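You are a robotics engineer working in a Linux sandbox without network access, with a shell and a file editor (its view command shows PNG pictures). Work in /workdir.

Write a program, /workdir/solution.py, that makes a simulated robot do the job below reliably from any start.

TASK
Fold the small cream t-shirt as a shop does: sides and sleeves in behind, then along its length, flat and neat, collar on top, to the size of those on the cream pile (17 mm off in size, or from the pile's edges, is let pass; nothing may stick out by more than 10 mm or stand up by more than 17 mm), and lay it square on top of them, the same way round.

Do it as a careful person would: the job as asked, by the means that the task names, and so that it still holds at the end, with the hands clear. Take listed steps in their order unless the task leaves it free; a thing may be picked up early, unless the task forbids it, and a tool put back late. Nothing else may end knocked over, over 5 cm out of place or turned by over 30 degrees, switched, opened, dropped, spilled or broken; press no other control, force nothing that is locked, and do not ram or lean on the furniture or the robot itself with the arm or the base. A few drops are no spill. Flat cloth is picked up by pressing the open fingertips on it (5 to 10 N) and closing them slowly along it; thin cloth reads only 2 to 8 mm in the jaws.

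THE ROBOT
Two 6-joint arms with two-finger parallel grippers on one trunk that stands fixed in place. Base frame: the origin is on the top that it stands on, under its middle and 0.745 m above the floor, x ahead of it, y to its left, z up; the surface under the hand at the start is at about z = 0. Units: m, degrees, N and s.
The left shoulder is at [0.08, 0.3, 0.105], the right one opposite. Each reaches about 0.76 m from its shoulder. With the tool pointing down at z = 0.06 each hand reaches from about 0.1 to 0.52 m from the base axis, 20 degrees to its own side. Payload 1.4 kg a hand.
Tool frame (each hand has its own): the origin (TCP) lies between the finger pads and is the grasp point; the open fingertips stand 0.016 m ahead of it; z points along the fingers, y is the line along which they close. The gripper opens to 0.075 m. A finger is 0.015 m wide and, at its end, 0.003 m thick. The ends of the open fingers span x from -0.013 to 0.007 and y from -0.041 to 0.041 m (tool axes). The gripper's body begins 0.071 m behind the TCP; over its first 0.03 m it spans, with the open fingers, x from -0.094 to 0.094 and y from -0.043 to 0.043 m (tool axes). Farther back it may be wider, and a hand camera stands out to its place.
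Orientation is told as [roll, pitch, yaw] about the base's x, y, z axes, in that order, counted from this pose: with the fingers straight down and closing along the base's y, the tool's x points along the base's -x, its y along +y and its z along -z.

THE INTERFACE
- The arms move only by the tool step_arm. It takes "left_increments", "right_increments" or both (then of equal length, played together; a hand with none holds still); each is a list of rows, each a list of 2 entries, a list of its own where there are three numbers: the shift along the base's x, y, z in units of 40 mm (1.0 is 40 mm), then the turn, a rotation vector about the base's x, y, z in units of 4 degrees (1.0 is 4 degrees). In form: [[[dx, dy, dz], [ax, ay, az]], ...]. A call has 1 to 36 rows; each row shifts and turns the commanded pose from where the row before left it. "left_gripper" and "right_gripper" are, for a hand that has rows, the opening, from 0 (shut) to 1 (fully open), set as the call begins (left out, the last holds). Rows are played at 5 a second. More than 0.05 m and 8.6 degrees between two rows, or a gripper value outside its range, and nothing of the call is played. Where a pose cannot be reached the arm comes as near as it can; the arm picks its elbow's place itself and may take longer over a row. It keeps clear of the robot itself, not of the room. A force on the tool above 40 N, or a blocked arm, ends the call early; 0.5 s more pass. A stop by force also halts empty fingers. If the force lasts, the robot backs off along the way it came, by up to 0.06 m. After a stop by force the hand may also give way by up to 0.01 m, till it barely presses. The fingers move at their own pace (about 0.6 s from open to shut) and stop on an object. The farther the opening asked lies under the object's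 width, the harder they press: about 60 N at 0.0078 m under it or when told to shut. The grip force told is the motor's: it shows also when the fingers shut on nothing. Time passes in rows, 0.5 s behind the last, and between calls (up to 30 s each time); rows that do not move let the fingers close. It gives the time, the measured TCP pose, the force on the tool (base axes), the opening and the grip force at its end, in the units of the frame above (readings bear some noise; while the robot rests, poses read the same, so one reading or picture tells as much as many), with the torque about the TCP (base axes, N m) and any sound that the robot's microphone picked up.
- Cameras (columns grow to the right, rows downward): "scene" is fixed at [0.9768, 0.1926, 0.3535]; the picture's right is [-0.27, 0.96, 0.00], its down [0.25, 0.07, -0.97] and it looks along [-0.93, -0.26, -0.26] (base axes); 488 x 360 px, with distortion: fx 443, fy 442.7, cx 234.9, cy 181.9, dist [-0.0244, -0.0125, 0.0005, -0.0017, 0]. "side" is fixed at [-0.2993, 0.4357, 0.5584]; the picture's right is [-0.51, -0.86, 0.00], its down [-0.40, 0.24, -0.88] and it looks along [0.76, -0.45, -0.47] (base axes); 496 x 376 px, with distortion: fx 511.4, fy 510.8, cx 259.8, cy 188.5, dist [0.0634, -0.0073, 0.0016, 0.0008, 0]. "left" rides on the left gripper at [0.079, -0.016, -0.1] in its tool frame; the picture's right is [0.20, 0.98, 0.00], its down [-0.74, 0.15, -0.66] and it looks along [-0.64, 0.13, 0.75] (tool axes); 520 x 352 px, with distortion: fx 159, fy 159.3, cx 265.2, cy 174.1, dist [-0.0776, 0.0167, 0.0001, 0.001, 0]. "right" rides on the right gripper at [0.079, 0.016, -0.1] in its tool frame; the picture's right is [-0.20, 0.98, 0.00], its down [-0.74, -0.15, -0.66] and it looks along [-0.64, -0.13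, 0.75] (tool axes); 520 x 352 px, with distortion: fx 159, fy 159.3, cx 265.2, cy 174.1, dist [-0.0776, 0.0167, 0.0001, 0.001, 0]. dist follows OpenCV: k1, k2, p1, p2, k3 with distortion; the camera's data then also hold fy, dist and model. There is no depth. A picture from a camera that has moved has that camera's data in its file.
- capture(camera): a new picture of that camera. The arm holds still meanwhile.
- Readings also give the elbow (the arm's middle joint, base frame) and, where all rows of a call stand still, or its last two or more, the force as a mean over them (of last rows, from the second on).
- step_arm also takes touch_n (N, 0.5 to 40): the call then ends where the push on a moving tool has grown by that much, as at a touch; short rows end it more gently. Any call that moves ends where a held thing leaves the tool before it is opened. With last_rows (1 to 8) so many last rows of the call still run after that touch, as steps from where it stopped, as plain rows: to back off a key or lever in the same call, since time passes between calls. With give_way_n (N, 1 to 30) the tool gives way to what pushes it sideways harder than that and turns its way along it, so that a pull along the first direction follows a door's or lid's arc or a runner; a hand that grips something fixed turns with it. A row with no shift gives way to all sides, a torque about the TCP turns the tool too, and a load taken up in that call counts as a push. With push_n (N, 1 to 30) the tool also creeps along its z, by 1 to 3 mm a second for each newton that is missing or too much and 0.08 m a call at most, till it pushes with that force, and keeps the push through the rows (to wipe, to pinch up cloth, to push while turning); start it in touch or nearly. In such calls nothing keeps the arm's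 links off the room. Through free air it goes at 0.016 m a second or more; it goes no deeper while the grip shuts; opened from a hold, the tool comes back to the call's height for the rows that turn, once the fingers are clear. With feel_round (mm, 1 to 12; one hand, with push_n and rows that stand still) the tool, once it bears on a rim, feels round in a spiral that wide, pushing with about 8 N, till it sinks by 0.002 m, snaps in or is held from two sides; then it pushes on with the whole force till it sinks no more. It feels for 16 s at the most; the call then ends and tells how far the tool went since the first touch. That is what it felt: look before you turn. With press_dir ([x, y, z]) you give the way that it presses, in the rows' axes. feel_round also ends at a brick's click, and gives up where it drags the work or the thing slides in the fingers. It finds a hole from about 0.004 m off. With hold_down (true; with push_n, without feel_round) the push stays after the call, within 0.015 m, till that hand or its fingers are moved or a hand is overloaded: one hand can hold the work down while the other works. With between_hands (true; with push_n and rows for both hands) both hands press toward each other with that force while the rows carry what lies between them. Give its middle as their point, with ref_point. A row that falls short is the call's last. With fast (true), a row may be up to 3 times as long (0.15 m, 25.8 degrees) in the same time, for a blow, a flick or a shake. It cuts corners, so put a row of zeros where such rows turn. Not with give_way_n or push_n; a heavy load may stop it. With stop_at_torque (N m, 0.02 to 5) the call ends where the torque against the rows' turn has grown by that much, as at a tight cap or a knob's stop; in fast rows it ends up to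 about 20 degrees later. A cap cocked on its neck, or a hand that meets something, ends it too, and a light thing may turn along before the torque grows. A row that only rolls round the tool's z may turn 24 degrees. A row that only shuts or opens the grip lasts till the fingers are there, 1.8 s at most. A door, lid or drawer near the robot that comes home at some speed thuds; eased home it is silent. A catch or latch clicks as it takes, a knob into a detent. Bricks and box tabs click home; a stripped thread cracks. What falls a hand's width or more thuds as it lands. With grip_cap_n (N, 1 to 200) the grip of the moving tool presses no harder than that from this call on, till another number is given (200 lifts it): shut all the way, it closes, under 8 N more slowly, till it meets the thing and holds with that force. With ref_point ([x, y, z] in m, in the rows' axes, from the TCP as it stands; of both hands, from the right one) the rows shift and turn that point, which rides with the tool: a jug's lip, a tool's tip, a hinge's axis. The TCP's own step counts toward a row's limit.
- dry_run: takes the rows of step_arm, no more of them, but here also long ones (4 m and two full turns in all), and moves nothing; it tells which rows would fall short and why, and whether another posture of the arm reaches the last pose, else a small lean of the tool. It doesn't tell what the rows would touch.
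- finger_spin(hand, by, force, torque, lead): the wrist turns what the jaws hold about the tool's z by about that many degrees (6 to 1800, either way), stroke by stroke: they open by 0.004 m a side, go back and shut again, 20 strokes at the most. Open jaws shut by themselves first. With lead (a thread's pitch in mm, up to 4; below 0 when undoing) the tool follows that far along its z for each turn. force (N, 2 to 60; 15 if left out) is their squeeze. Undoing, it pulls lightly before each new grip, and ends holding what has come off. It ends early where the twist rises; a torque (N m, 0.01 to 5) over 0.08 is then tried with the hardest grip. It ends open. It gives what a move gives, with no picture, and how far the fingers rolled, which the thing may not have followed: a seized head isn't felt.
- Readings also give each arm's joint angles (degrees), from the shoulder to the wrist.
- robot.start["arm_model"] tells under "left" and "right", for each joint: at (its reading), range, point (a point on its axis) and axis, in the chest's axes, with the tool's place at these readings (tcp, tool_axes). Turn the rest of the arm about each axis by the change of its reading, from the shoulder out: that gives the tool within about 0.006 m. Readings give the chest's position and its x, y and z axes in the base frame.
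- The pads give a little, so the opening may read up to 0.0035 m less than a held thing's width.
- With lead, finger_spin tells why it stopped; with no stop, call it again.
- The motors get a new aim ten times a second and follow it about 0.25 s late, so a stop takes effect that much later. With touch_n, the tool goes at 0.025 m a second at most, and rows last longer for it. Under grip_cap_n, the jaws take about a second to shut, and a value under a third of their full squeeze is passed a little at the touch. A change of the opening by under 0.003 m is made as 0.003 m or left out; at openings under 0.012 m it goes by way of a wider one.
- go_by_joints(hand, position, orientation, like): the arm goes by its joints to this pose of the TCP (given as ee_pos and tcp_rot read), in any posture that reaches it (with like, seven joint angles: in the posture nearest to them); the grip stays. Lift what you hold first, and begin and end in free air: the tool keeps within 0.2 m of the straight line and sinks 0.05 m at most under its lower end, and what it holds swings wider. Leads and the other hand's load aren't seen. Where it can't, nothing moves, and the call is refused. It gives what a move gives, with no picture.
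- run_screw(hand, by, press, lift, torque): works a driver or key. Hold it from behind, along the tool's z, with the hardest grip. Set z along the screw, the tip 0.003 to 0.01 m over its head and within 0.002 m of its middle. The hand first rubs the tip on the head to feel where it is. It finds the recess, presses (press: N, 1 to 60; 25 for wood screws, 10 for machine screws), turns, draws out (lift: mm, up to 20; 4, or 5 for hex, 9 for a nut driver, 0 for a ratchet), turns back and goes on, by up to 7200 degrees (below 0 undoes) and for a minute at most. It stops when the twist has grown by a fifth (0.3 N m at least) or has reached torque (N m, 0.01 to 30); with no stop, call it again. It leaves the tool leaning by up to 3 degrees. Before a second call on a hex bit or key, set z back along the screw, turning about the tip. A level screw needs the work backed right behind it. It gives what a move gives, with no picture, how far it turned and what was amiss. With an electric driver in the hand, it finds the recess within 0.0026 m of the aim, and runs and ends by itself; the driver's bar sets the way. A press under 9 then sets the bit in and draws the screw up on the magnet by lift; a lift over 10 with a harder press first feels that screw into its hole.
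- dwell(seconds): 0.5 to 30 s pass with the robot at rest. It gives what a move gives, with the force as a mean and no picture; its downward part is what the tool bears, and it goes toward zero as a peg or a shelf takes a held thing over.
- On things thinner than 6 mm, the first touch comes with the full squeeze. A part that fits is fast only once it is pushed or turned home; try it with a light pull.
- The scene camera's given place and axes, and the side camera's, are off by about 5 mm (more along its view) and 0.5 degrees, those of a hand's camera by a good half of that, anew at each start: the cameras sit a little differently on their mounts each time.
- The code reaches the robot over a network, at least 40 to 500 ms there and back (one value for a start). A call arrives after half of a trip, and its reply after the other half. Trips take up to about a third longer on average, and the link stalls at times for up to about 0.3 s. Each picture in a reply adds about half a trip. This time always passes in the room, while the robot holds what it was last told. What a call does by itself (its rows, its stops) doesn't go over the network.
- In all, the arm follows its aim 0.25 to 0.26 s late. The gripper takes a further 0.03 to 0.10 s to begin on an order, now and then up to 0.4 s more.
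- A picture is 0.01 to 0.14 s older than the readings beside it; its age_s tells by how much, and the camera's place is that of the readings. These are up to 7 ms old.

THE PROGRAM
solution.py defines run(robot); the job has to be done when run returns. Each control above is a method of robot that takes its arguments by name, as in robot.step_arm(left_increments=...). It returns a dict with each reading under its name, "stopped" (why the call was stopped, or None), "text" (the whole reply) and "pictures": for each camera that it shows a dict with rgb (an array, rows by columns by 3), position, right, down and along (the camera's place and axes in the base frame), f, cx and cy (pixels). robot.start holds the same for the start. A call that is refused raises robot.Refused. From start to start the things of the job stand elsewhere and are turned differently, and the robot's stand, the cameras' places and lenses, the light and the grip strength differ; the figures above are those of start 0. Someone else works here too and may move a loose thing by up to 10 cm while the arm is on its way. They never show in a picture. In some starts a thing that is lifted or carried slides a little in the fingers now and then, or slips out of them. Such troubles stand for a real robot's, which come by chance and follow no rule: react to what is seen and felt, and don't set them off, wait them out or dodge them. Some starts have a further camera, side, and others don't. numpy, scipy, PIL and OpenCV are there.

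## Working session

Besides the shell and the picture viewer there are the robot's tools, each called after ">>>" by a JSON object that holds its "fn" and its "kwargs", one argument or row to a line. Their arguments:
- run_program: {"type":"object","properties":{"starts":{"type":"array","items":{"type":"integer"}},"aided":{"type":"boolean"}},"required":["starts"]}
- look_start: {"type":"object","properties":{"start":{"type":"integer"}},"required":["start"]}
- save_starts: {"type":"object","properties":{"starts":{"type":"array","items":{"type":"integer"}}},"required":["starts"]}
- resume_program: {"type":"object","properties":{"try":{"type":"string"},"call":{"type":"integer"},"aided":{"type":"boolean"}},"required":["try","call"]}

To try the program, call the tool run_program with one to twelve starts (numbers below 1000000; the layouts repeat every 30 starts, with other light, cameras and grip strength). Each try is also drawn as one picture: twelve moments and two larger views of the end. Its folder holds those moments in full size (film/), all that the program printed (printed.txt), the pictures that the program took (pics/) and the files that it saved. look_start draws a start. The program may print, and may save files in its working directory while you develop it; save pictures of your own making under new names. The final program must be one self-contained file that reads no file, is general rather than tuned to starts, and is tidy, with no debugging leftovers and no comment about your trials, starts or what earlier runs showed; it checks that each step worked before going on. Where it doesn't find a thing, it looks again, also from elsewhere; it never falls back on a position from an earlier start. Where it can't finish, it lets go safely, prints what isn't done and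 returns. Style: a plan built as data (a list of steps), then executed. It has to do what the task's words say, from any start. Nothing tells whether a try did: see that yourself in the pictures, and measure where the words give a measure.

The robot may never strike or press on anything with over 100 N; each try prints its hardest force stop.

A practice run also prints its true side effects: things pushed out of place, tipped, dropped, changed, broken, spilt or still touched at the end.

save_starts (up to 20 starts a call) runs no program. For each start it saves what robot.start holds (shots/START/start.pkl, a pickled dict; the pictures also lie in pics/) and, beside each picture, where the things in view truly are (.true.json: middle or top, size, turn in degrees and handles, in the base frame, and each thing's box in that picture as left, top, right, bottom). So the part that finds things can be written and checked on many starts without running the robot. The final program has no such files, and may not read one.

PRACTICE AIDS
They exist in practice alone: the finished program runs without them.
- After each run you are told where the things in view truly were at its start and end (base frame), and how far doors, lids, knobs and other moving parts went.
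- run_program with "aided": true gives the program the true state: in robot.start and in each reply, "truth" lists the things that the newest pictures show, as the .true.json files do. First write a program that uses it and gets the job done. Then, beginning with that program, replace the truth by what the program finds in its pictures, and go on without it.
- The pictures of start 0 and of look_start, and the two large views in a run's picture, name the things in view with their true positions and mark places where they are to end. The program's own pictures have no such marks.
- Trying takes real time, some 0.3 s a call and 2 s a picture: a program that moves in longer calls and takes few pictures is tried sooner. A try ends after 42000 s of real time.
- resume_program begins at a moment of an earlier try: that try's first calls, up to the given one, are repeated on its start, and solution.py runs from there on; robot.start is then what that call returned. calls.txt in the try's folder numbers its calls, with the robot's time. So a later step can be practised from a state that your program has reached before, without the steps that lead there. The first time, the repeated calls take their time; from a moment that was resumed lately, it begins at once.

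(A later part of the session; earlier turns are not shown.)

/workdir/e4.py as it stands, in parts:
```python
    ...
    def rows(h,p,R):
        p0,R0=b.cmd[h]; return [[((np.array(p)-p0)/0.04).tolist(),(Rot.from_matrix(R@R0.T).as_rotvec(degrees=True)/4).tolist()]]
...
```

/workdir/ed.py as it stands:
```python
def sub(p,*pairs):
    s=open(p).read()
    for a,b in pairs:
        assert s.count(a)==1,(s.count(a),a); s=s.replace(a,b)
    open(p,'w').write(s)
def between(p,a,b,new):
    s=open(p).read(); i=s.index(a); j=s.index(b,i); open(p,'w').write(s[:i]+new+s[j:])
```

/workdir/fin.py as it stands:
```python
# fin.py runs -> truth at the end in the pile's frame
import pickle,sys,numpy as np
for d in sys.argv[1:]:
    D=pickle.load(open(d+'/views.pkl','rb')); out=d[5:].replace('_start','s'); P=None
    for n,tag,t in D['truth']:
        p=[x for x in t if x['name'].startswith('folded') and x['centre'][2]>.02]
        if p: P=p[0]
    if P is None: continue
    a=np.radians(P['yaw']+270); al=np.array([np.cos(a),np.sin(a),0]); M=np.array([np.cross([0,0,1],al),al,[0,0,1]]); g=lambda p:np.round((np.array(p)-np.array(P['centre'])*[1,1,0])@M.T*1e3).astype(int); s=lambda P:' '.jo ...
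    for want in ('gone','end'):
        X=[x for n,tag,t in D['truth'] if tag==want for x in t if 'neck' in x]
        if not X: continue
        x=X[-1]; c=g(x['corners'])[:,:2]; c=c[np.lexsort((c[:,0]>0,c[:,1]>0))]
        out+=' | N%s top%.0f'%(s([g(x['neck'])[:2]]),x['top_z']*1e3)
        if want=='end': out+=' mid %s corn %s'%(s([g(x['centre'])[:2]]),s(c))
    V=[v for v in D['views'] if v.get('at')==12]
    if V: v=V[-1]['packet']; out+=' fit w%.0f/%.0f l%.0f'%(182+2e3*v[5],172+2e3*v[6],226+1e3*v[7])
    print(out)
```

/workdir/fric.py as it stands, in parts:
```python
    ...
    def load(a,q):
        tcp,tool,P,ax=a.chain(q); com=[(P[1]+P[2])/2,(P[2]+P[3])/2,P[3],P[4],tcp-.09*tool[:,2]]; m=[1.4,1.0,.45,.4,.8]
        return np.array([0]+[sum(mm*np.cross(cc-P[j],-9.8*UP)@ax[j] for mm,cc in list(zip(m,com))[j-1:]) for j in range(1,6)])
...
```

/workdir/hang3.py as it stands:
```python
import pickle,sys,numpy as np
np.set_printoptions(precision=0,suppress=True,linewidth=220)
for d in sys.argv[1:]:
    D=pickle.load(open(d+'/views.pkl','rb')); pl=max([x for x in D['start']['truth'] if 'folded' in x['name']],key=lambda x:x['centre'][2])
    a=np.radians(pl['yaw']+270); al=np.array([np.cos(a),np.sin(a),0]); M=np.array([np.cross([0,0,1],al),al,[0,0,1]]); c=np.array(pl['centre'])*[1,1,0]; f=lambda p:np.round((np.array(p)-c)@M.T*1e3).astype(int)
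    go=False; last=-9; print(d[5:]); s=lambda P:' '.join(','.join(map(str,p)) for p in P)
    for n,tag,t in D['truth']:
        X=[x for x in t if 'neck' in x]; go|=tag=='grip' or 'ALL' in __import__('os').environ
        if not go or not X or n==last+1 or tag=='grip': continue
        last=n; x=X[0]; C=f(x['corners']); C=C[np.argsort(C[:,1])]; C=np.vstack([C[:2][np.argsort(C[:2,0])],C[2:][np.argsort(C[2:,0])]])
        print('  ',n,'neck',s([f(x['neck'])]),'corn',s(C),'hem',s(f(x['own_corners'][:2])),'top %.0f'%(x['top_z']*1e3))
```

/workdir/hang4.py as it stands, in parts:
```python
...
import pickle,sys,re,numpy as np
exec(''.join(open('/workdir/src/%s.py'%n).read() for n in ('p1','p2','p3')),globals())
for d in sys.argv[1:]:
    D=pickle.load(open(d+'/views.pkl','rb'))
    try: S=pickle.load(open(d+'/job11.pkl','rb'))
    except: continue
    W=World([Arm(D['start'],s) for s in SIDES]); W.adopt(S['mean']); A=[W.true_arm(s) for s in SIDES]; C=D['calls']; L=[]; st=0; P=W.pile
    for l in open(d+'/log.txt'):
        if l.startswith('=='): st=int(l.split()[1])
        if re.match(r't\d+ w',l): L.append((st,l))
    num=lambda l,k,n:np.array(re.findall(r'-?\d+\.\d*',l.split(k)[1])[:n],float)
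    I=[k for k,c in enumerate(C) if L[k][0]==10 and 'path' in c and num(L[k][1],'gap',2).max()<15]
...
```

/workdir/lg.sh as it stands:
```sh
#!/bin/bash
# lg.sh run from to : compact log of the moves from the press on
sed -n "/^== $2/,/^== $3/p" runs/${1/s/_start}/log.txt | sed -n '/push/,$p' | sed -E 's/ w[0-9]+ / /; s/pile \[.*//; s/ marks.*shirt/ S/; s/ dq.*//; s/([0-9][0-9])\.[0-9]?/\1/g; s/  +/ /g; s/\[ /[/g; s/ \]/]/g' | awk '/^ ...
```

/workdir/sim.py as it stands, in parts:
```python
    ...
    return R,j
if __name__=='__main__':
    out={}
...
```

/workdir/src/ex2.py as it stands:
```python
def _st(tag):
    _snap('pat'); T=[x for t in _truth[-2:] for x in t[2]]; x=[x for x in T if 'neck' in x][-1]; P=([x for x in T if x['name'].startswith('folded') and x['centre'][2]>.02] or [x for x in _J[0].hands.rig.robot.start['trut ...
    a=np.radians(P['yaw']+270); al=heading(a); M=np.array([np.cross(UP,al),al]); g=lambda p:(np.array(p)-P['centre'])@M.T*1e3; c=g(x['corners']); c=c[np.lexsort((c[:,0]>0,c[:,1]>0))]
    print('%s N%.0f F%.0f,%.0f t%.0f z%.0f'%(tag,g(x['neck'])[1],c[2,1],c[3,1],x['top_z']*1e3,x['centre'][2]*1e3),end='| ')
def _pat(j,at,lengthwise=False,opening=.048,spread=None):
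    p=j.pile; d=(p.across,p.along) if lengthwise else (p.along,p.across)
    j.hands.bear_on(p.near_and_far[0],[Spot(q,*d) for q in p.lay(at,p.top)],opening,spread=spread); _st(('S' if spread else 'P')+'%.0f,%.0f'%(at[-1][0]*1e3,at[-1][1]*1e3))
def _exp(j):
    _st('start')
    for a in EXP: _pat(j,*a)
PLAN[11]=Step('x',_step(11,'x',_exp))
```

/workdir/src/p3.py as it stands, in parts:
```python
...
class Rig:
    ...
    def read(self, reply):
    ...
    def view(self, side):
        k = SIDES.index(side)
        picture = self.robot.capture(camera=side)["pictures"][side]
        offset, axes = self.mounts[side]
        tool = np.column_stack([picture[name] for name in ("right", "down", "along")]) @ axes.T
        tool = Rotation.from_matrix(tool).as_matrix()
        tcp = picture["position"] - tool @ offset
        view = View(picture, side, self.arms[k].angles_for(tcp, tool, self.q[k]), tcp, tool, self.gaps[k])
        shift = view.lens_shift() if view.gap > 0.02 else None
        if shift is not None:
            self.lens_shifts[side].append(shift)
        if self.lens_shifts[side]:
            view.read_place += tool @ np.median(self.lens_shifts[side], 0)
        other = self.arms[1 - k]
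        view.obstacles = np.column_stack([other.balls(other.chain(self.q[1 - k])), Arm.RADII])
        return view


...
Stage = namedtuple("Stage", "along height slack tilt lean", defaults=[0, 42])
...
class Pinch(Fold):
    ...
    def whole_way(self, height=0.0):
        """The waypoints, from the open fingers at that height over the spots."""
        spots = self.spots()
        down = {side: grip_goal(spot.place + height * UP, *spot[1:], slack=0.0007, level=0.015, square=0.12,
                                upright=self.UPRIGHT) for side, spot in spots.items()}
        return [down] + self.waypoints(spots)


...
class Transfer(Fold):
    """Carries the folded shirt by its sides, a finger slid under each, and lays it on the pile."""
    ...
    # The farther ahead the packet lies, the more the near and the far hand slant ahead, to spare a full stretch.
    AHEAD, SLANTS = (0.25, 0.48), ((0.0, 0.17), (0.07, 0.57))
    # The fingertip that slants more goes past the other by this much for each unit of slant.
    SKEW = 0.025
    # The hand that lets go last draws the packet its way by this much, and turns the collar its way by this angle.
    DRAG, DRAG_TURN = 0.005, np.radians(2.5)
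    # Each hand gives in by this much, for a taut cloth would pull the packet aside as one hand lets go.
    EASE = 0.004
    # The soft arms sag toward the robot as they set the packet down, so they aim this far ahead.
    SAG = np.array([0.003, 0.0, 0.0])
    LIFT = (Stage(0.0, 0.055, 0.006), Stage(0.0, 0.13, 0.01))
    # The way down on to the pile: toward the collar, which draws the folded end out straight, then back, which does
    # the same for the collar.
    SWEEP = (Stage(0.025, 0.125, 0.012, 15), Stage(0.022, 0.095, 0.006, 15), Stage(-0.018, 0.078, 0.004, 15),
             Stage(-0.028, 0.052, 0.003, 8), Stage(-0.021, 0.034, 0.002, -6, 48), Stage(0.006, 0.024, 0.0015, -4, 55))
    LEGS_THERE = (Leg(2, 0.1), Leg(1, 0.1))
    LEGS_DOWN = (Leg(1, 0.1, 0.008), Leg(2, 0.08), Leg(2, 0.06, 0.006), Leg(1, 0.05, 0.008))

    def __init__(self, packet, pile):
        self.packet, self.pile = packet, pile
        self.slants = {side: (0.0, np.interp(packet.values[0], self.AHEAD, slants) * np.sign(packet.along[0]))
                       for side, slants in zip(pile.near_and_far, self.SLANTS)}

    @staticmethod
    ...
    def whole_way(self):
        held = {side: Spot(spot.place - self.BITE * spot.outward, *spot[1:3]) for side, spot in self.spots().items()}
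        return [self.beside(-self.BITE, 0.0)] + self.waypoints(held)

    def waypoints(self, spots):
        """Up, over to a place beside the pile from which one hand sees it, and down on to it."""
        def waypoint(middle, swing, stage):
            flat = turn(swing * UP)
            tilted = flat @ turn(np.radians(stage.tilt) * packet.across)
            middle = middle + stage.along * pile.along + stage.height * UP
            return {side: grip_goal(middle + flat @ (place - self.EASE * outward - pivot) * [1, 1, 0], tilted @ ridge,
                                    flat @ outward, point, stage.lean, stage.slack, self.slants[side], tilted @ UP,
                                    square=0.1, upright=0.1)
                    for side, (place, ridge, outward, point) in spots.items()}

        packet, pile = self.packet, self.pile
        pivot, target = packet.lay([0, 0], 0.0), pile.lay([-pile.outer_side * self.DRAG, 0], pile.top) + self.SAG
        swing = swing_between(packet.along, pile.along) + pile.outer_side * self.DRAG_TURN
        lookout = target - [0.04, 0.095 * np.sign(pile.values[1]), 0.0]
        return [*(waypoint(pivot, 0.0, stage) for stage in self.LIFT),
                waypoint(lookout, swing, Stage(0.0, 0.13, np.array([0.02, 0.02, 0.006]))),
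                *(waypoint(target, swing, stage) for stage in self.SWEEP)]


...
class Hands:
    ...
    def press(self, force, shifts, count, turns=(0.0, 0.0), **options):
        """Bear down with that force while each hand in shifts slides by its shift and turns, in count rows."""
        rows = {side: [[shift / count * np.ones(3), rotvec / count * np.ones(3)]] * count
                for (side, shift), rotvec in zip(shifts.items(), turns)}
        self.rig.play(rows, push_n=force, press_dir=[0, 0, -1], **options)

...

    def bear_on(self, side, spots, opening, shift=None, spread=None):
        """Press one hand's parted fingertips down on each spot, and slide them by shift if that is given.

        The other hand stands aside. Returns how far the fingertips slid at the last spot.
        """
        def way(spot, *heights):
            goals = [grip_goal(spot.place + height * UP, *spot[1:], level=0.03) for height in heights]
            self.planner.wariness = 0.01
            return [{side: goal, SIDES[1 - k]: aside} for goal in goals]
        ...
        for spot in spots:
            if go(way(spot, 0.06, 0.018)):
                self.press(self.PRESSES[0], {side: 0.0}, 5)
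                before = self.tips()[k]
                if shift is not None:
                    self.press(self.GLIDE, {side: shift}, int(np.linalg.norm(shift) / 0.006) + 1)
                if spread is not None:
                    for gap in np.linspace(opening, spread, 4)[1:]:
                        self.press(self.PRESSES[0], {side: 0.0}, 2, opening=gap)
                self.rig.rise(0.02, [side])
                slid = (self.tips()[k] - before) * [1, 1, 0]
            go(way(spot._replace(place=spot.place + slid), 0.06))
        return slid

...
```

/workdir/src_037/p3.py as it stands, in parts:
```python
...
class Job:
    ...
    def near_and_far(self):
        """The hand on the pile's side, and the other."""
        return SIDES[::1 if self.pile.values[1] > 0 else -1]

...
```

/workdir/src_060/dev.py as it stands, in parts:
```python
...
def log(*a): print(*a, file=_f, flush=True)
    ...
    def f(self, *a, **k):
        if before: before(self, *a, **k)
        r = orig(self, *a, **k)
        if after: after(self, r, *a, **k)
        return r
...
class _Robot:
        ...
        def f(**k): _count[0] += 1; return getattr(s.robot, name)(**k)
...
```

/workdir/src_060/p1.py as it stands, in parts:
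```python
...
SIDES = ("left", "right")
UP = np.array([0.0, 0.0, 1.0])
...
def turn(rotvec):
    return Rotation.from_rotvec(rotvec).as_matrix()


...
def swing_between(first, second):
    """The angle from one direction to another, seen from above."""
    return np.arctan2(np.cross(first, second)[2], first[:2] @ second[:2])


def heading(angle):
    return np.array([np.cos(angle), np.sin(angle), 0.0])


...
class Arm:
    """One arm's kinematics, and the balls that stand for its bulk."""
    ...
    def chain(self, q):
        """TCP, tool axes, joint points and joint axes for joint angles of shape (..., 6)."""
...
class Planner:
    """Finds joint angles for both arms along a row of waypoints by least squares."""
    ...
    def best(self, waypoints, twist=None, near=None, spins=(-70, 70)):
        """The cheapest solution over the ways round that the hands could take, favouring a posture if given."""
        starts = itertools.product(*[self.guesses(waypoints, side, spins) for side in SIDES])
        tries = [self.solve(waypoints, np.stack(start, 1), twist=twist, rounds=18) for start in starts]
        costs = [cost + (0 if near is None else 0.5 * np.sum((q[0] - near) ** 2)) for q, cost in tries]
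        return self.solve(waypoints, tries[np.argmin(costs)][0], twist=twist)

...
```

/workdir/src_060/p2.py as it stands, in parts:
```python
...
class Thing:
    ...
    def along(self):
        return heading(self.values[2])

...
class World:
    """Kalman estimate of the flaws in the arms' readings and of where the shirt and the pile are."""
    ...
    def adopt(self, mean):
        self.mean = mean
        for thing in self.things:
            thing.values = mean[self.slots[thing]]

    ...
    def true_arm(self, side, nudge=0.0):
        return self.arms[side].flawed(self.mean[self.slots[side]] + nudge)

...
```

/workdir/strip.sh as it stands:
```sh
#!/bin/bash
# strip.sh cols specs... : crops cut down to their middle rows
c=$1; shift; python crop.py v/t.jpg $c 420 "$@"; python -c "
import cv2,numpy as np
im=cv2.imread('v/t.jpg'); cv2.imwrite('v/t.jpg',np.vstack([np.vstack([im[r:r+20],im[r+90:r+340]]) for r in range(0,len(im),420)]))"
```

View /workdir/v/a.jpg

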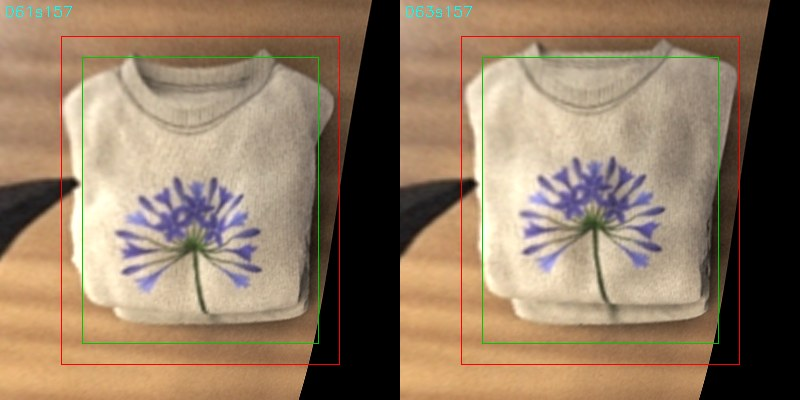

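```bash
cd /workdir && cat > /tmp/e.py <<'EOF'
from ed import *
p='src/p3.py'
sub(p,
("""                if shift is not None:
                    self.press(self.GLIDE""","""                if shift is not None and spread is None:
                    self.press(self.GLIDE"""),
("self.press(self.PRESSES[0], {side: 0.0}, 2, opening=gap)","self.press(self.PRESSES[0], {side: shift / 3}, 2, opening=gap)"),
)
sub('src/ex2.py',("spread=None):","spread=None,shift=0):"),("opening,spread=spread)","opening,shift*p.along,spread)"),
("print('%s N%.0f F%.0f,%.0f t%.0f z%.0f'%(tag,g(x['neck'])[1],c[2,1],c[3,1],x['top_z']*1e3,x['centre'][2]*1e3),end='| ')","print('%s N%.0f F%.0f,%.0f t%.0f p%.0f'%(tag,g(x['neck'])[1],c[2,1],c[3,1],x['top_z']*1e3,al@P['centre']*1e3),end='| ')"))
EOF
PYTHONPATH=/workdir python /tmp/e.py
./exp.sh ex2.py 'RESUME=("061_start%d"%START,11,11)
EXP=[([(.045,0)],True,.045,.075,.012),([(-.045,0)],True,.045,.075,.012),([(-.045,.05)],True,.045,.075,.018),([(.045,.05)],True,.045,.075,.018)]+[(p,) for p in (((.046,-.01),(-.046,-.01)),((-.046,.025),(.046,.025)),((.046,.06),(-.046,.06)),((-.043,.088),(.043,.088)))]'
```

```text
(no output)
```

>>> {"fn": "resume_program", "kwargs": {
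  "try": "061_start157",
  "call": 177,
  "aided": true
}}

```text
start 157: the program ran to its end; ended at 422 s after 99 calls; force stops 0; side effects: none; picture: runs/064_start157/film.png
truly, at the start (base frame, m): small cream t-shirt middle [0.381, -0.123, 0.002], its own corners (two of the hem, then the upper outer ends) [[0.127, 0.006, 0.002], [0.177, -0.323, 0.002], [0.532, -0.355, 0.003], [0.456, 0.144, 0.003]], the middle of its top edge [0.582, -0.092, 0.002], 100% lying open; folded cream t-shirt middle [0.358, 0.298, 0.031], turned -99.0 degrees; folded cream t-shirt middle [0.355, 0.284, 0.01], turned -101.0 degrees; desk fan middle [0.602, -0.595, 0.215], turned -20.0 degrees; desk fan speed dial middle [0.578, -0.661, 0.062], turned to 0.0 degrees (shut 0.0, open 120.0); desk fan vanes middle [0.587, -0.635, 0.28], turned to 0.0 degrees (shut 0.0, open 180.0)
truly, at the end (base frame, m): small cream t-shirt middle [0.359, 0.297, 0.054], its own corners (two of the hem, then the upper outer ends) [[0.435, 0.306, 0.043], [0.425, 0.264, 0.049], [0.437, 0.299, 0.051], [0.443, 0.279, 0.043]], the middle of its top edge [0.464, 0.279, 0.043], 28% lying open; folded cream t-shirt middle [0.358, 0.298, 0.031], turned -99.0 degrees; folded cream t-shirt middle [0.355, 0.284, 0.01], turned -101.0 degrees
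truly, parts that move: desk fan speed dial turns from 0 (shut) to 120 (open) degrees: 0 at the start, 0 to 0 on the way, 0 at the end; desk fan vanes turns from 0 (shut) to 180 (open) degrees: 0 at the start, 0 to 0 on the way, 0 at the end
start N-102 F90,73 t98 p-307| S45,0 N-103 F89,81 t98 p-307| S-45,0 N-105 F92,81 t84 p-307| S-45,50 N-107 F90,81 t84 p-307| S45,50 N-108 F90,82 t82 p-307| P-46,-10 N-108 F90,82 t81 p-307| P46,25 N-108 F91,84 t75 p-307| P-46,60 N-108 F91,86 t75 p-307| P43,88 N-108 F91,86 t75 p-307| Not done as asked: the shirt lies 19 mm off the pile's edges.
```

```bash
cd /workdir && export OMP_NUM_THREADS=1 OPENBLAS_NUM_THREADS=1; python fin.py runs/064*; python top.py v/a.jpg 1 420 064s157; ./strip.sh 2 061s157:end:0 064s157:end:0; python -c "
import cv2,numpy as np
a=cv2.imread('v/a.jpg');t=cv2.imread('v/t.jpg');a=cv2.resize(a,(len(t),len(t)));cv2.imwrite('v/t.jpg',np.hstack([a,t]))"; ./lg.sh 064s157 11 12 100 | grep push | head -16
```

```text
064s157 | N2,-108 top75 mid 1,-1 corn -115,-84 119,-88 -77,91 82,86 fit w217/169 l217
t295 n5 push=7.0 tips [341 248 55] [368 -251 196] gap [45 45] Fz 5.5 -1.9 
t296 n2 push=7.0 open=0.055 tips [344 248 53] [368 -251 196] gap [55 45] Fz 8.5 -1.5 
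t297 n2 push=7.0 open=0.065 tips [346 248 54] [368 -251 196] gap [65 45] Fz 9.1 -1.1 
t298 n2 push=7.0 open=0.075 tips [348 248 55] [368 -251 196] gap [74 45] Fz 8.3 -1.2 
t307 n5 push=7.0 tips [358 337 58] [368 -252 198] gap [45 45] Fz 4.7 -1.2 
t309 n2 push=7.0 open=0.055 tips [360 338 55] [368 -252 198] gap [55 45] Fz 7.0 -1.4 
t310 n2 push=7.0 open=0.065 tips [362 338 56] [368 -252 198] gap [64 45] Fz 7.8 -1.2 
t311 n2 push=7.0 open=0.075 tips [364 338 56] [368 -252 198] gap [74 45] Fz 7.9 -1.8 
t320 n5 push=7.0 tips [307 343 55] [367 -250 196] gap [44 45] Fz 5.7 -2.2 
t322 n2 push=7.0 open=0.055 tips [306 343 53] [367 -250 196] gap [54 45] Fz 9.2 -0.8 
t323 n2 push=7.0 open=0.065 tips [302 344 53] [367 -250 196] gap [65 45] Fz 7.8 -0.5 
t324 n2 push=7.0 open=0.075 tips [299 345 53] [367 -250 196] gap [74 45] Fz 7.6 -1.7 
t333 n5 push=7.0 tips [293 255 54] [368 -250 194] gap [44 45] Fz 5.8 -1.3 
t334 n2 push=7.0 open=0.055 tips [291 256 52] [368 -250 194] gap [54 45] Fz 7.8 -1.2 
t336 n2 push=7.0 open=0.065 tips [288 256 52] [368 -250 194] gap [64 45] Fz 7.5 -1.9 
t337 n2 push=7.0 open=0.075 tips [285 257 51] [368 -250 194] gap [74 45] Fz 6.3 -1.8 
```

View /workdir/v/t.jpg

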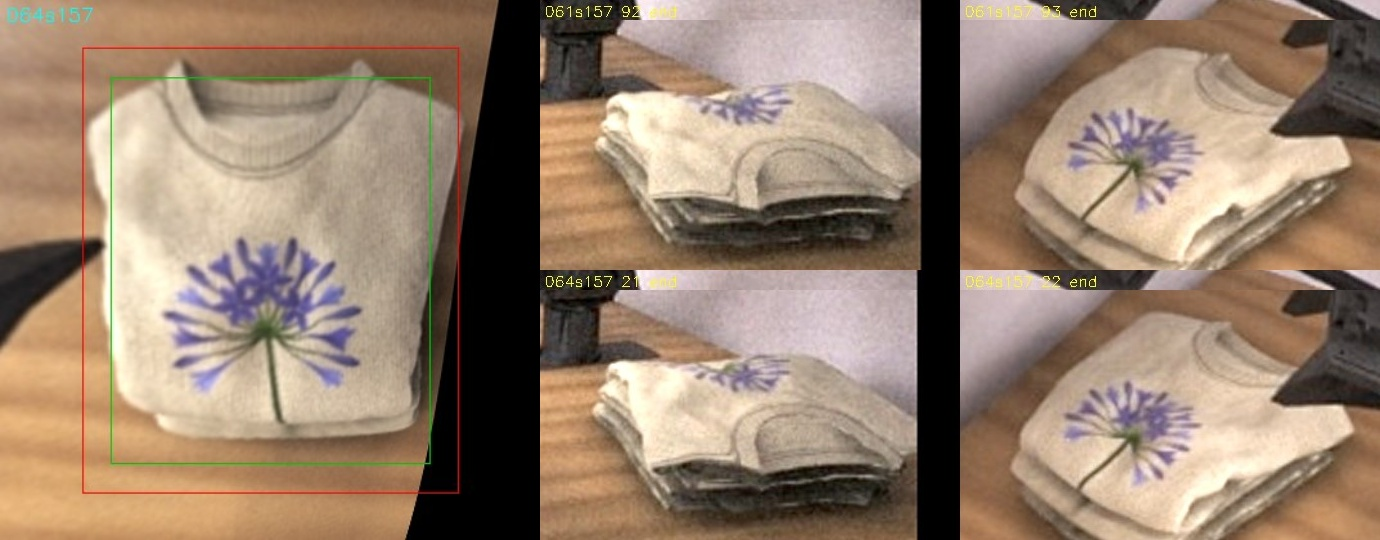

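```bash
cd /workdir && export OMP_NUM_THREADS=1 OPENBLAS_NUM_THREADS=1; cat > rot.py <<'EOF'
# rot.py runs -> headings (deg, relative to the true pile): estimate of pile; packet vs hands at the grip; hands and packet at the last held; after each release
import pickle,sys,re,numpy as np
exec(''.join(open('/workdir/src/%s.py'%n).read() for n in ('p1','p2','p3')),globals())
def ax(x):
    C=np.array(x['corners']); o=np.argsort(np.linalg.norm(C-x['neck'],axis=1)); return C[o[2:]].mean(0)-(C[o[:2]].sum(0)+x['neck'])/3
for d in sys.argv[1:]:
    D=pickle.load(open(d+'/views.pkl','rb'))
    try: S=pickle.load(open(d+'/job11.pkl','rb'))
    except: continue
    W=World([Arm(D['start'],s) for s in SIDES]); W.adopt(S['mean']); C=D['calls']; L=[]; st=0; P=W.pile
    pl=max([x for x in D['start']['truth'] if 'folded' in x['name']],key=lambda x:x['centre'][2]); al=heading(np.radians(pl['yaw']+270))
    for l in open(d+'/log.txt'):
        if l.startswith('=='): st=int(l.split()[1])
        if re.match(r't\d+ w',l): L.append((st,l))
    num=lambda l,k,n:np.array(re.findall(r'-?\d+\.\d*',l.split(k)[1])[:n],float)
    I=[k for k,c in enumerate(C) if L[k][0]==10 and 'path' in c and num(L[k][1],'gap',2).max()<15]
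    g=lambda tag:[x for n,tg,t in D['truth'] if tg==tag for x in t if 'neck' in x]
    def hd(i): t=num(L[i][1],'tips',6).reshape(2,3); return np.cross(t[0]-t[1],UP)*np.sign(al[0])
    a=lambda u,v:np.degrees(swing_between(u,v)); tab=ax(g('fold')[-1]); V=[v for v in D['views'] if v.get('at')==10][-1]; E=[v for v in D['views'] if v.get('at')==12][-1]
    print(d[5:].replace('_start','s').ljust(8),'near' if al[0]>0 else 'far ','pile %.2f,%.2f swing%4.0f | est pile%3.0f packet%3.0f | hands-packet%3.0f | hands%3.0f packet%3.0f gone%3.0f%3.0f end%3.0f fit%3.0f'%(*pl['centre'][:2],a(tab,al),a(al,P.along),a(tab,heading(V['packet'][2])),a(tab,hd(I[0]-2)),a(al,hd(I[-1])),a(al,ax(g('held')[-1])),a(al,ax(g('gone')[0])),a(al,ax(g('gone')[-1])),a(al,ax(g('end')[-1])),a(al,heading(E['packet'][2]))))
EOF
python rot.py runs/053_* runs/054_* runs/061_* | sort -k2,2 -k6,6n -s
```

```text
054s65   far  pile 0.28,0.28 swing -27 | est pile  1 packet -0 | hands-packet  1 | hands  3 packet -3 gone -3  3 end  2 fit  1
053s35   far  pile 0.28,0.28 swing -19 | est pile  1 packet -2 | hands-packet  6 | hands  9 packet -3 gone -1  0 end  1 fit  2
053s76   far  pile 0.28,0.22 swing   3 | est pile  0 packet -0 | hands-packet 12 | hands 10 packet -8 gone -9 -5 end -5 fit -3
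053s96   far  pile 0.25,0.23 swing  10 | est pile  1 packet  0 | hands-packet  2 | hands -1 packet -4 gone -4 -2 end -1 fit -0
054s81   far  pile 0.28,0.32 swing  14 | est pile  0 packet  0 | hands-packet  2 | hands  1 packet -2 gone -2 -1 end -1 fit  1
053s34   far  pile 0.35,0.26 swing  15 | est pile  1 packet -0 | hands-packet  9 | hands 10 packet  2 gone  0  1 end  2 fit  1
053s51   far  pile 0.28,0.32 swing  16 | est pile  0 packet  2 | hands-packet -1 | hands -5 packet -5 gone -7 -4 end -3 fit -1
053s53   far  pile 0.27,0.33 swing  18 | est pile  0 packet -2 | hands-packet -3 | hands -2 packet -0 gone -0  2 end  3 fit  3
054s83   far  pile 0.27,0.33 swing  19 | est pile -0 packet  2 | hands-packet  7 | hands  5 packet -2 gone -3  0 end  1 fit  2
053s87   far  pile 0.28,0.26 swing  22 | est pile  0 packet -2 | hands-packet  9 | hands 10 packet  0 gone  0  2 end  2 fit  0
053s63   far  pile 0.29,0.33 swing  25 | est pile -1 packet  0 | hands-packet  6 | hands  4 packet -7 gone -6 -2 end -1 fit -1
054s62   near pile 0.34,-0.31 swing -26 | est pile  1 packet  1 | hands-packet-10 | hands-14 packet  1 gone  1 -2 end -0 fit  0
053s32   near pile 0.34,-0.31 swing -22 | est pile  2 packet  1 | hands-packet -6 | hands -7 packet  1 gone  2  1 end -1 fit  1
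053s89   near pile 0.47,-0.24 swing -19 | est pile  1 packet  0 | hands-packet -9 | hands -8 packet  3 gone  4  4 end  3 fit  3
053s75   near pile 0.40,-0.36 swing -12 | est pile  1 packet  0 | hands-packet -6 | hands -8 packet  1 gone  2  2 end  2 fit  4
053s90   near pile 0.49,-0.28 swing  -6 | est pile -0 packet  1 | hands-packet -7 | hands -9 packet -1 gone -1 -0 end  0 fit  2
061s172  far  pile 0.40,0.28 swing -16 | est pile -0 packet -0 | hands-packet -6 | hands -9 packet -9 gone-10 -1 end -3 fit -1
061s157  far  pile 0.36,0.30 swing  -8 | est pile  1 packet -2 | hands-packet -2 | hands -0 packet -4 gone -4  2 end -0 fit  0
061s164  far  pile 0.28,0.24 swing  -2 | est pile  1 packet -1 | hands-packet  3 | hands  4 packet -6 gone -6 -1 end -1 fit -1
054s106  far  pile 0.28,0.22 swing   4 | est pile  0 packet -1 | hands-packet  6 | hands  8 packet -3 gone -3  2 end  2 fit  2
061s156  far  pile 0.25,0.23 swing  13 | est pile  1 packet -1 | hands-packet  1 | hands  1 packet -1 gone -1  2 end  0 fit  1
061s161  far  pile 0.40,0.33 swing  28 | est pile  0 packet -1 | hands-packet  1 | hands -0 packet -8 gone-14 -9 end -8 fit -4
061s178  far  pile 0.35,0.35 swing  30 | est pile  0 packet  0 | hands-packet -4 | hands -7 packet-10 gone-11 -9 end -7 fit -2
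061s179  near pile 0.47,-0.24 swing -30 | est pile  1 packet  1 | hands-packet -7 | hands-11 packet -2 gone -1 -1 end -1 fit  0
061s152  near pile 0.34,-0.31 swing -29 | est pile  1 packet  0 | hands-packet -4 | hands -7 packet  1 gone  1  2 end  2 fit  1
061s170  near pile 0.47,-0.21 swing -17 | est pile  2 packet  1 | hands-packet -8 | hands-12 packet -5 gone -5 -5 end -5 fit -2
061s165  near pile 0.40,-0.36 swing -14 | est pile  1 packet -1 | hands-packet -5 | hands -7 packet -7 gone -6 -3 end -2 fit  0
054s105  near pile 0.40,-0.36 swing -12 | est pile  0 packet  0 | hands-packet -2 | hands -6 packet -7 gone -6 -2 end -3 fit -1
061s150  near pile 0.49,-0.28 swing -10 | est pile -0 packet -1 | hands-packet -8 | hands-10 packet  1 gone -3 -3 end -2 fit  1
054s120  near pile 0.49,-0.28 swing  -9 | est pile -0 packet  1 | hands-packet -8 | hands-11 packet -3 gone -3 -3 end -3 fit -2
061s162  near pile 0.38,-0.37 swing   2 | est pile  0 packet  1 | hands-packet -6 | hands-10 packet -4 gone -3 -2 end -2 fit -1
```

```bash
cd /workdir && export OMP_NUM_THREADS=1 OPENBLAS_NUM_THREADS=1; python hang3.py runs/061_start161 runs/061_start178; ./lg.sh 061s161 10 11 130 | grep -v fit | sed -n '10,30p';  ./strip.sh 3 061s161:held:-1:scene 061s161:gone:0:scene 061s161:gone:1:scene 061s178:held:-1:scene 061s178:gone:0:scene 061s178:gone:1:scene
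```

```text
061_start161
   71 neck 301,186,105 corn 216,167,131 369,223,123 146,322,109 283,394,83 hem 261,213,94 304,238,111 top 162
   73 neck 105,-10,157 corn 8,3,175 185,0,163 4,165,147 156,178,116 hem 78,18,142 127,31,164 top 203
   76 neck 28,-56,172 corn -71,-43,189 107,-47,176 -72,114,132 76,118,95 hem -1,-35,153 50,-17,173 top 211
   78 neck 25,-103,129 corn -81,-86,149 106,-95,133 -79,68,90 59,81,63 hem -11,-88,108 48,-72,128 top 167
   80 neck 30,-105,62 corn -77,-99,87 109,-92,65 -84,62,75 58,88,52 hem -6,-88,50 54,-72,69 top 115
   82 neck 27,-91,47 corn -78,-72,68 81,-105,60 -86,74,65 59,99,52 hem -9,-68,46 48,-53,61 top 100
   84 neck 21,-92,43 corn -34,-105,44 106,-77,50 -87,77,63 59,103,52 hem -11,-67,46 51,-49,46 top 100
   86 neck 22,-94,43 corn -88,-78,47 109,-76,44 -89,78,62 60,104,52 hem -11,-67,45 50,-50,46 top 100
   90 neck 21,-101,43 corn -98,-81,44 109,-83,45 -92,81,51 59,106,51 hem -12,-70,44 50,-57,46 top 83
061_start178
   71 neck 306,244,94 corn 219,203,138 371,303,107 139,356,95 281,423,75 hem 258,263,101 285,294,105 top 157
   73 neck 103,3,145 corn 4,1,188 160,4,142 -14,164,133 140,173,104 hem 61,37,148 97,57,155 top 207
   76 neck 40,-63,158 corn -58,-56,203 97,-66,155 -74,99,121 82,97,96 hem -3,-30,155 35,-10,159 top 210
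   78 neck 43,-110,115 corn -45,-109,158 100,-110,114 -80,53,75 71,77,57 hem -6,-80,109 33,-60,115 top 166
   80 neck 44,-114,43 corn -47,-122,97 100,-110,35 -84,47,61 71,84,50 hem -7,-85,49 33,-65,56 top 117
   82 neck 38,-95,43 corn -47,-96,76 94,-97,41 -80,78,65 75,96,42 hem -12,-59,46 30,-40,54 top 105
   84 neck 33,-95,43 corn -56,-91,81 116,-69,46 -81,79,64 76,97,47 hem -13,-59,46 28,-40,49 top 104
   86 neck 32,-97,43 corn -77,-91,57 116,-69,36 -83,81,62 76,97,46 hem -14,-59,46 28,-41,50 top 103
   90 neck 29,-99,43 corn -82,-91,49 116,-79,34 -82,88,50 79,97,51 hem -13,-61,46 30,-44,50 top 83
t237 n9 tips [235 35 132] [228 -54 126] gap [6.2 7.4] Fz -2.0 -1.8  miss [4.8 -1.8 1.8] [8.7 0.2 -3.4]
t242 n16 tips [347 256 170] [368 166 169] gap [6.2 7.4] Fz -1.6 -0.2  miss [0.6 -1.5 -1.] [-0.3 -1.4 0.2]
t246 n7 tips [367 345 166] [386 256 163] gap [6.2 7.] Fz -1.3 -0.5  miss [-0.6 -1.8 0.6] [-2.9 -1.1 2.5]
t249 n7 tips [410 366 120] [435 280 119] gap [6.2 7.] Fz -0.3 0.5  miss [0.8 -0.3 1.3] [-0.9 2.8 1.1]
t252 n7 tips [414 368 76] [439 281 74] gap [6.2 7.] Fz 0.1 0.6  miss [3.1 -0.2 2.2] [-2.2 1.3 -0.]
t254 n6 tips [390 359 61] [420 273 71] gap [6.2 7.] Fz 2.4 -0.4  miss [4.1 0.2 -3.6] [3.4 2.5 6.4]
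t257 n3 open=0.038 tips [390 360 60] [422 270 71] gap [6.2 38] Fz 0.8 0.2 
t259 n7 tips [387 359 60] [447 206 95] gap [6.2 38] Fz 0.5 -0.7  miss [-2.4 -0.3 -0.2] [0.6 0.3 -14]
t262 n9 tips [387 359 60] [416 270 100] gap [6.2 38] Fz 1.2 -0.1  miss [0. 0. 0.] [-4.6 -3.5 9.4]
t265 n9 push=3.0 tips [387 359 60] [416 270 77] gap [6.2 38] Fz 0.4 0.7 
t267 n3 open=0.038 tips [385 363 58] [416 270 77] gap [38 38] Fz -0.1 2.2 
t269 n7 tips [367 400 135] [416 270 77] gap [38 38] Fz -1.0 0.7  miss [-2.7 -2.7 1.2] [0. 0. 0.]
t271 n3 tips [366 401 135] [417 270 78] gap [38 38] Fz -0.6 0.5 
t273 n5 tips [368 402 134] [421 273 122] gap [38 38] Fz 1.0 -0.6  miss [1.6 1. -1.5] [1.2 0.1 -9.2]
== 11 press it flat call 173
```

View /workdir/v/t.jpg

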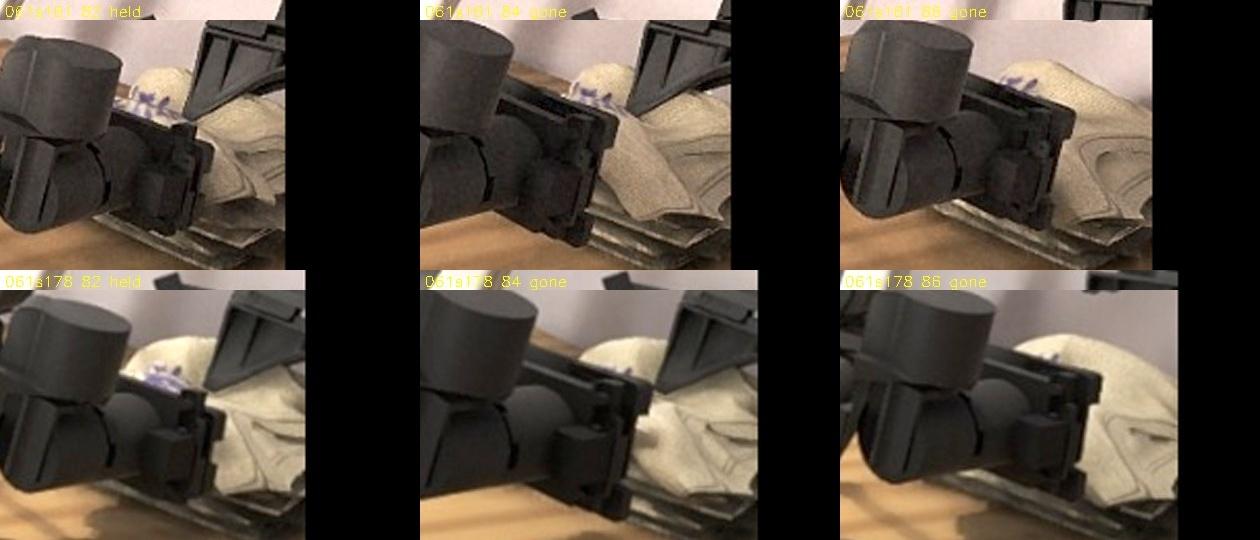

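```bash
cd /workdir && export OMP_NUM_THREADS=1 OPENBLAS_NUM_THREADS=1; cat > rot2.py <<'EOF'
import sys; src=open('rot.py').read(); src=src[:src.rindex('    print(')]
src+='''    A=[W.true_arm(s) for s in SIDES]; R=lambda i:[A[h].chain(C[i]['q1'][h])[1] for h in (0,1)]; pa=heading(V['packet'][2]); sg=-np.sign(al[0]); o=(0,1) if sg>0 else (1,0)
    dh=a(tab,hd(I[0]-2)); al2=turn(UP*np.radians(a(al,hd(I[-1]))-dh))@al
    z0=[-sg*57*R(I[0]-2)[h][:,2]@pa for h in o]; z1=[-sg*57*R(I[-1])[h][:,2]@al2 for h in o]; y1=[-sg*57*(lambda r:r[:,1]@al2*np.sign(r[2,1]))(R(I[-1])[h]) for h in o]
    e=g('end')[-1]; ac=np.cross(UP,al); off=(np.array(e['neck'])-e['centre'])@ac*1e3; t=g('fold')[-1]; off0=(np.array(t['neck'])-t['centre'])@np.cross(UP,pa)*1e3
    row=[sg*a(tab,al),sg*dh,*z0,*z1,*y1,sg*a(al,al2),off0,off,sg*a(al,ax(e))]; ROWS.append([sg]+row)
    print(d[5:].replace('_start','s').ljust(8),'near' if al[0]>0 else 'far ','swing%4.0f skew%4.0f z0%4.0f%4.0f z1%4.0f%4.0f y1%4.0f%4.0f hands%4.0f | neck0%4.0f neck%4.0f end%4.0f'%tuple(row))
'''
ROWS=[]; exec(src); import pickle; pickle.dump(ROWS,open('/tmp/rows.pkl','wb'))
EOF
python rot2.py runs/053_* runs/054_* runs/061_* | sort -k2,2 -k4,4n -s
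```

```text
054s65   far  swing -27 skew   1 z0   3  10 z1   0  14 y1  -3   3 hands   2 | neck0   1 neck  -7 end   2
053s35   far  swing -19 skew   6 z0   1   5 z1  -1   9 y1  -5   0 hands   3 | neck0  -0 neck  -2 end   1
053s76   far  swing   3 skew  12 z0   1  11 z1   2  11 y1  -2  -1 hands  -2 | neck0   4 neck   9 end  -5
053s96   far  swing  10 skew   2 z0   2  10 z1   2   9 y1  -1  -1 hands  -3 | neck0   5 neck   9 end  -1
054s81   far  swing  14 skew   2 z0  -6  -3 z1  -6  -4 y1  -2  -1 hands  -2 | neck0  10 neck  12 end  -1
053s34   far  swing  15 skew   9 z0   1   3 z1  -0   5 y1  -4  -1 hands   1 | neck0  -6 neck  -9 end   2
053s51   far  swing  16 skew  -1 z0  -3  -0 z1  -3  -3 y1  -2  -2 hands  -4 | neck0  19 neck  26 end  -3
053s53   far  swing  18 skew  -3 z0  -1 -16 z1  -2 -13 y1  -5   0 hands   1 | neck0  -3 neck  -5 end   3
054s83   far  swing  19 skew   7 z0  -0  -7 z1  -1  -7 y1  -2  -2 hands  -2 | neck0   2 neck  -2 end   1
053s87   far  swing  22 skew   9 z0   1   6 z1   0   8 y1  -6  -1 hands   1 | neck0   0 neck   1 end   2
053s63   far  swing  25 skew   6 z0  -1 -14 z1  -1 -11 y1  -3  -4 hands  -2 | neck0  -3 neck   4 end  -1
053s90   near swing   6 skew   7 z0   9  32 z1  10  32 y1  -2  -2 hands   2 | neck0   4 neck   7 end  -0
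053s75   near swing  12 skew   6 z0   9  32 z1   9  32 y1  -3  -2 hands   2 | neck0  -4 neck   3 end  -2
053s89   near swing  19 skew   9 z0  10  32 z1  12  32 y1  -1  -3 hands  -1 | neck0  16 neck   7 end  -3
053s32   near swing  22 skew   6 z0   9  32 z1   9  32 y1  -3  -2 hands   1 | neck0   4 neck  11 end   1
054s62   near swing  26 skew  10 z0   9  33 z1   8  34 y1  -2  -0 hands   4 | neck0   1 neck   7 end   0
061s172  far  swing -16 skew  -6 z0  -2  -8 z1  -2 -11 y1  -2   1 hands  -3 | neck0 -11 neck  -5 end  -3
061s157  far  swing  -8 skew  -2 z0  -0  -4 z1  -3  -6 y1  -2   4 hands   1 | neck0  -1 neck   1 end  -0
061s164  far  swing  -2 skew   3 z0   1   9 z1  -4   9 y1  -1   6 hands   1 | neck0  -4 neck  -1 end  -1
054s106  far  swing   4 skew   6 z0   1   8 z1  -2  12 y1  -5   1 hands   2 | neck0   3 neck  -4 end   2
061s156  far  swing  13 skew   1 z0   3  15 z1  -4  13 y1  -0   5 hands   0 | neck0  -6 neck  -1 end   0
061s161  far  swing  28 skew   1 z0  -1 -13 z1  -5   8 y1  -0   3 hands  -1 | neck0  -1 neck  21 end  -8
061s178  far  swing  30 skew  -4 z0  -9   1 z1 -12  15 y1  -1   2 hands  -3 | neck0  11 neck  25 end  -7
061s162  near swing  -2 skew   6 z0   9  33 z1  13  36 y1  -5  -4 hands   3 | neck0   1 neck   4 end   2
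054s120  near swing   9 skew   8 z0   8  32 z1   8  33 y1  -0  -2 hands   3 | neck0   2 neck  12 end   3
061s150  near swing  10 skew   8 z0   8  32 z1  14  34 y1  -4  -6 hands   2 | neck0   8 neck  14 end   2
054s105  near swing  12 skew   2 z0   9  33 z1   9  34 y1  -2  -1 hands   4 | neck0  -3 neck  12 end   3
061s165  near swing  14 skew   5 z0  10  32 z1  15  34 y1  -5  -5 hands   2 | neck0  -7 neck   1 end   2
061s170  near swing  17 skew   8 z0   9  33 z1   9  37 y1  -6  -3 hands   4 | neck0   0 neck   6 end   5
061s152  near swing  29 skew   4 z0  11  32 z1  13  36 y1  -8  -5 hands   2 | neck0  -5 neck  -5 end  -2
061s179  near swing  30 skew   7 z0   9  33 z1  12  36 y1  -6  -4 hands   3 | neck0   4 neck   2 end   1
```

```bash
cd /workdir && export OMP_NUM_THREADS=1 OPENBLAS_NUM_THREADS=1; cat > /tmp/e.py <<'EOF'
from ed import *
p='src/p3.py'
between(p,"    # The way down on to the pile: toward the collar","    LEGS_THERE =",
"""    # The way down on to the pile. The end that is nearer to the robot lands first and is drawn out straight by going
    # ahead; going back then does the same for the other end.
    FOLD_FIRST = (Stage(0.04, 0.125, 0.012, 15), Stage(0.04, 0.098, 0.006, 15), Stage(0.02, 0.074, 0.004, 15),
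                  Stage(-0.028, 0.052, 0.003, 10), Stage(-0.028, 0.03, 0.002, 0, 48), Stage(0.003, 0.023, 0.0015, 0, 55))
    COLLAR_FIRST = (Stage(-0.05, 0.125, 0.012, -12), Stage(-0.05, 0.095, 0.006, -12), Stage(-0.04, 0.07, 0.004, -12),
                    Stage(0.008, 0.048, 0.003, -12), Stage(0.014, 0.03, 0.002, -4, 48), Stage(0.004, 0.023, 0.0015, 0, 55))
""")
sub(p,("""    # The soft arms sag toward the robot as they set the packet down, so they aim this far ahead.
    SAG = np.array([0.003, 0.0, 0.0])
""",""),(" + self.SAG",""),
("for stage in self.SWEEP)]","for stage in sweep)]"),
("        lookout = target -","        sweep = self.COLLAR_FIRST if pile.along[0] > 0 else self.FOLD_FIRST\n        lookout = target -"))
EOF
PYTHONPATH=/workdir python /tmp/e.py; grep -n "LEGS_THERE =" src/p3.py; cat > sl.py <<'EOF'
import pickle,sys,re,numpy as np
exec(''.join(open('/workdir/src/%s.py'%n).read() for n in ('p1','p2','p3')),globals())
np.set_printoptions(precision=0,suppress=True,linewidth=200)
def setup(d):
    S=pickle.load(open(d+'/job10.pkl','rb')); arms=[Arm(S['start'],s) for s in SIDES]; W=World(arms); W.adopt(S['mean']); Pl=Planner(arms); Pl.true_arms=[W.true_arm(s) for s in SIDES]; Pl.pile=W.pile; r=max(S['room'],.44); Pl.bounds=[-.44,r] if W.pile.values[1]>0 else [-r,.44]
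    return W,Pl
if __name__=='__main__':
  for d in sys.argv[1:]:
    W,Pl=setup(d); v0=W.packet.values.copy(); print(d,v0[:3]*[1e3,1e3,57.3],W.pile.values[:3]*[1e3,1e3,57.3])
    for dx,dy in ((0,0),(.03,0),(.06,0),(0,.03)):
      for fs in (None,.25):
        W.packet.values=v0+np.r_[dx,dy,np.zeros(9)]; f=Transfer(W.packet,W.pile); far=W.pile.near_and_far[1]
        if fs: f.slants[far]=(0,fs*np.sign(W.pile.along[0]))
        q,c=Pl.best(f.whole_way(),f.TWIST,spins=[0]); sg=np.sign(W.pile.along[0])
        z=lambda i,al:np.array([57*sg*a.chain(q[i,k])[1][:,2]@al for k,a in enumerate(Pl.true_arms)])
        print('  ',dx,dy,fs,'cost%.0f'%c,'grip',z(0,W.packet.along),'sweep',z(-3,W.pile.along),'end',z(-1,W.pile.along),*([np.degrees(q[i,SIDES.index(far)]) for i in(0,-3)] if dx+dy==0 else []))
EOF
python sl.py runs/061_start161 runs/061_start178 runs/061_start172
```

```text
262:    LEGS_THERE = (Leg(2, 0.1), Leg(1, 0.1))
runs/061_start161 [222. -11. 171.] [403. 320. 201.]
   0 0 None cost93 grip [ -0. -11.] sweep [ 8. 21.] end [-1. 12.] [ 24.   5. 147.   4.  36.  41.] [43. 73. 32.  7. 44. 60.]
   0 0 0.25 cost104 grip [-1. -8.] sweep [ 8. 26.] end [-1. 17.] [ 25.   2. 149.   2.  39.  43.] [44. 70. 32. 17. 53. 54.]
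   0.03 0 None cost76 grip [-0. -6.] sweep [ 8. 21.] end [-1. 12.]
   0.03 0 0.25 cost79 grip [-0. -3.] sweep [ 8. 26.] end [-1. 18.]
   0.06 0 None cost61 grip [1. 1.] sweep [10. 23.] end [ 1. 14.]
   0.06 0 0.25 cost60 grip [1. 2.] sweep [10. 26.] end [ 1. 18.]
   0 0.03 None cost88 grip [ -0. -10.] sweep [ 8. 21.] end [-1. 12.]
   0 0.03 0.25 cost95 grip [-0. -6.] sweep [ 8. 26.] end [-1. 18.]
runs/061_start178 [ 226.  -29. -177.] [356. 345. 213.]
   0 0 None cost112 grip [-6. -0.] sweep [10. 27.] end [ 0. 18.] [ 18.   4. 146.  11.  34.  27.] [47. 75. 32. -0. 43. 62.]
   0 0 0.25 cost92 grip [-6.  2.] sweep [10. 30.] end [ 0. 21.] [ 18.   2. 147.   9.  36.  30.] [48. 72. 32.  8. 49. 56.]
   0.03 0 None cost101 grip [-0.  5.] sweep [10. 28.] end [ 1. 18.]
   0.03 0 0.25 cost76 grip [-1.  7.] sweep [10. 30.] end [ 1. 21.]
   0.06 0 None cost83 grip [1. 8.] sweep [11. 29.] end [ 2. 19.]
   0.06 0 0.25 cost69 grip [ 1. 12.] sweep [11. 30.] end [ 2. 21.]
   0 0.03 None cost111 grip [-8. -0.] sweep [10. 27.] end [ 0. 18.]
   0 0.03 0.25 cost91 grip [-8.  2.] sweep [10. 30.] end [ 0. 21.]
runs/061_start172 [225.  -4. 177.] [405. 286. 161.]
   0 0 None cost68 grip [-3. -6.] sweep [11. 12.] end [3. 6.] [ 25.   4. 147.   2.  39.  41.] [51. 40. 74. 16. 86. 73.]
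   0 0 0.25 cost89 grip [-4. -3.] sweep [11. 22.] end [ 3. 16.] [ 26.   1. 148.   1.  42.  44.] [55. 38. 78. 12. 99. 75.]
   0.03 0 None cost58 grip [-1. -1.] sweep [11. 13.] end [4. 6.]
   0.03 0 0.25 cost70 grip [-1.  2.] sweep [11. 22.] end [ 4. 16.]
   0.06 0 None cost52 grip [1. 6.] sweep [12. 16.] end [ 5. 10.]
   0.06 0 0.25 cost56 grip [1. 7.] sweep [12. 22.] end [ 4. 16.]
   0 0.03 None cost64 grip [-4. -5.] sweep [11. 12.] end [3. 6.]
   0 0.03 0.25 cost82 grip [-4. -1.] sweep [11. 22.] end [ 3. 16.]
```

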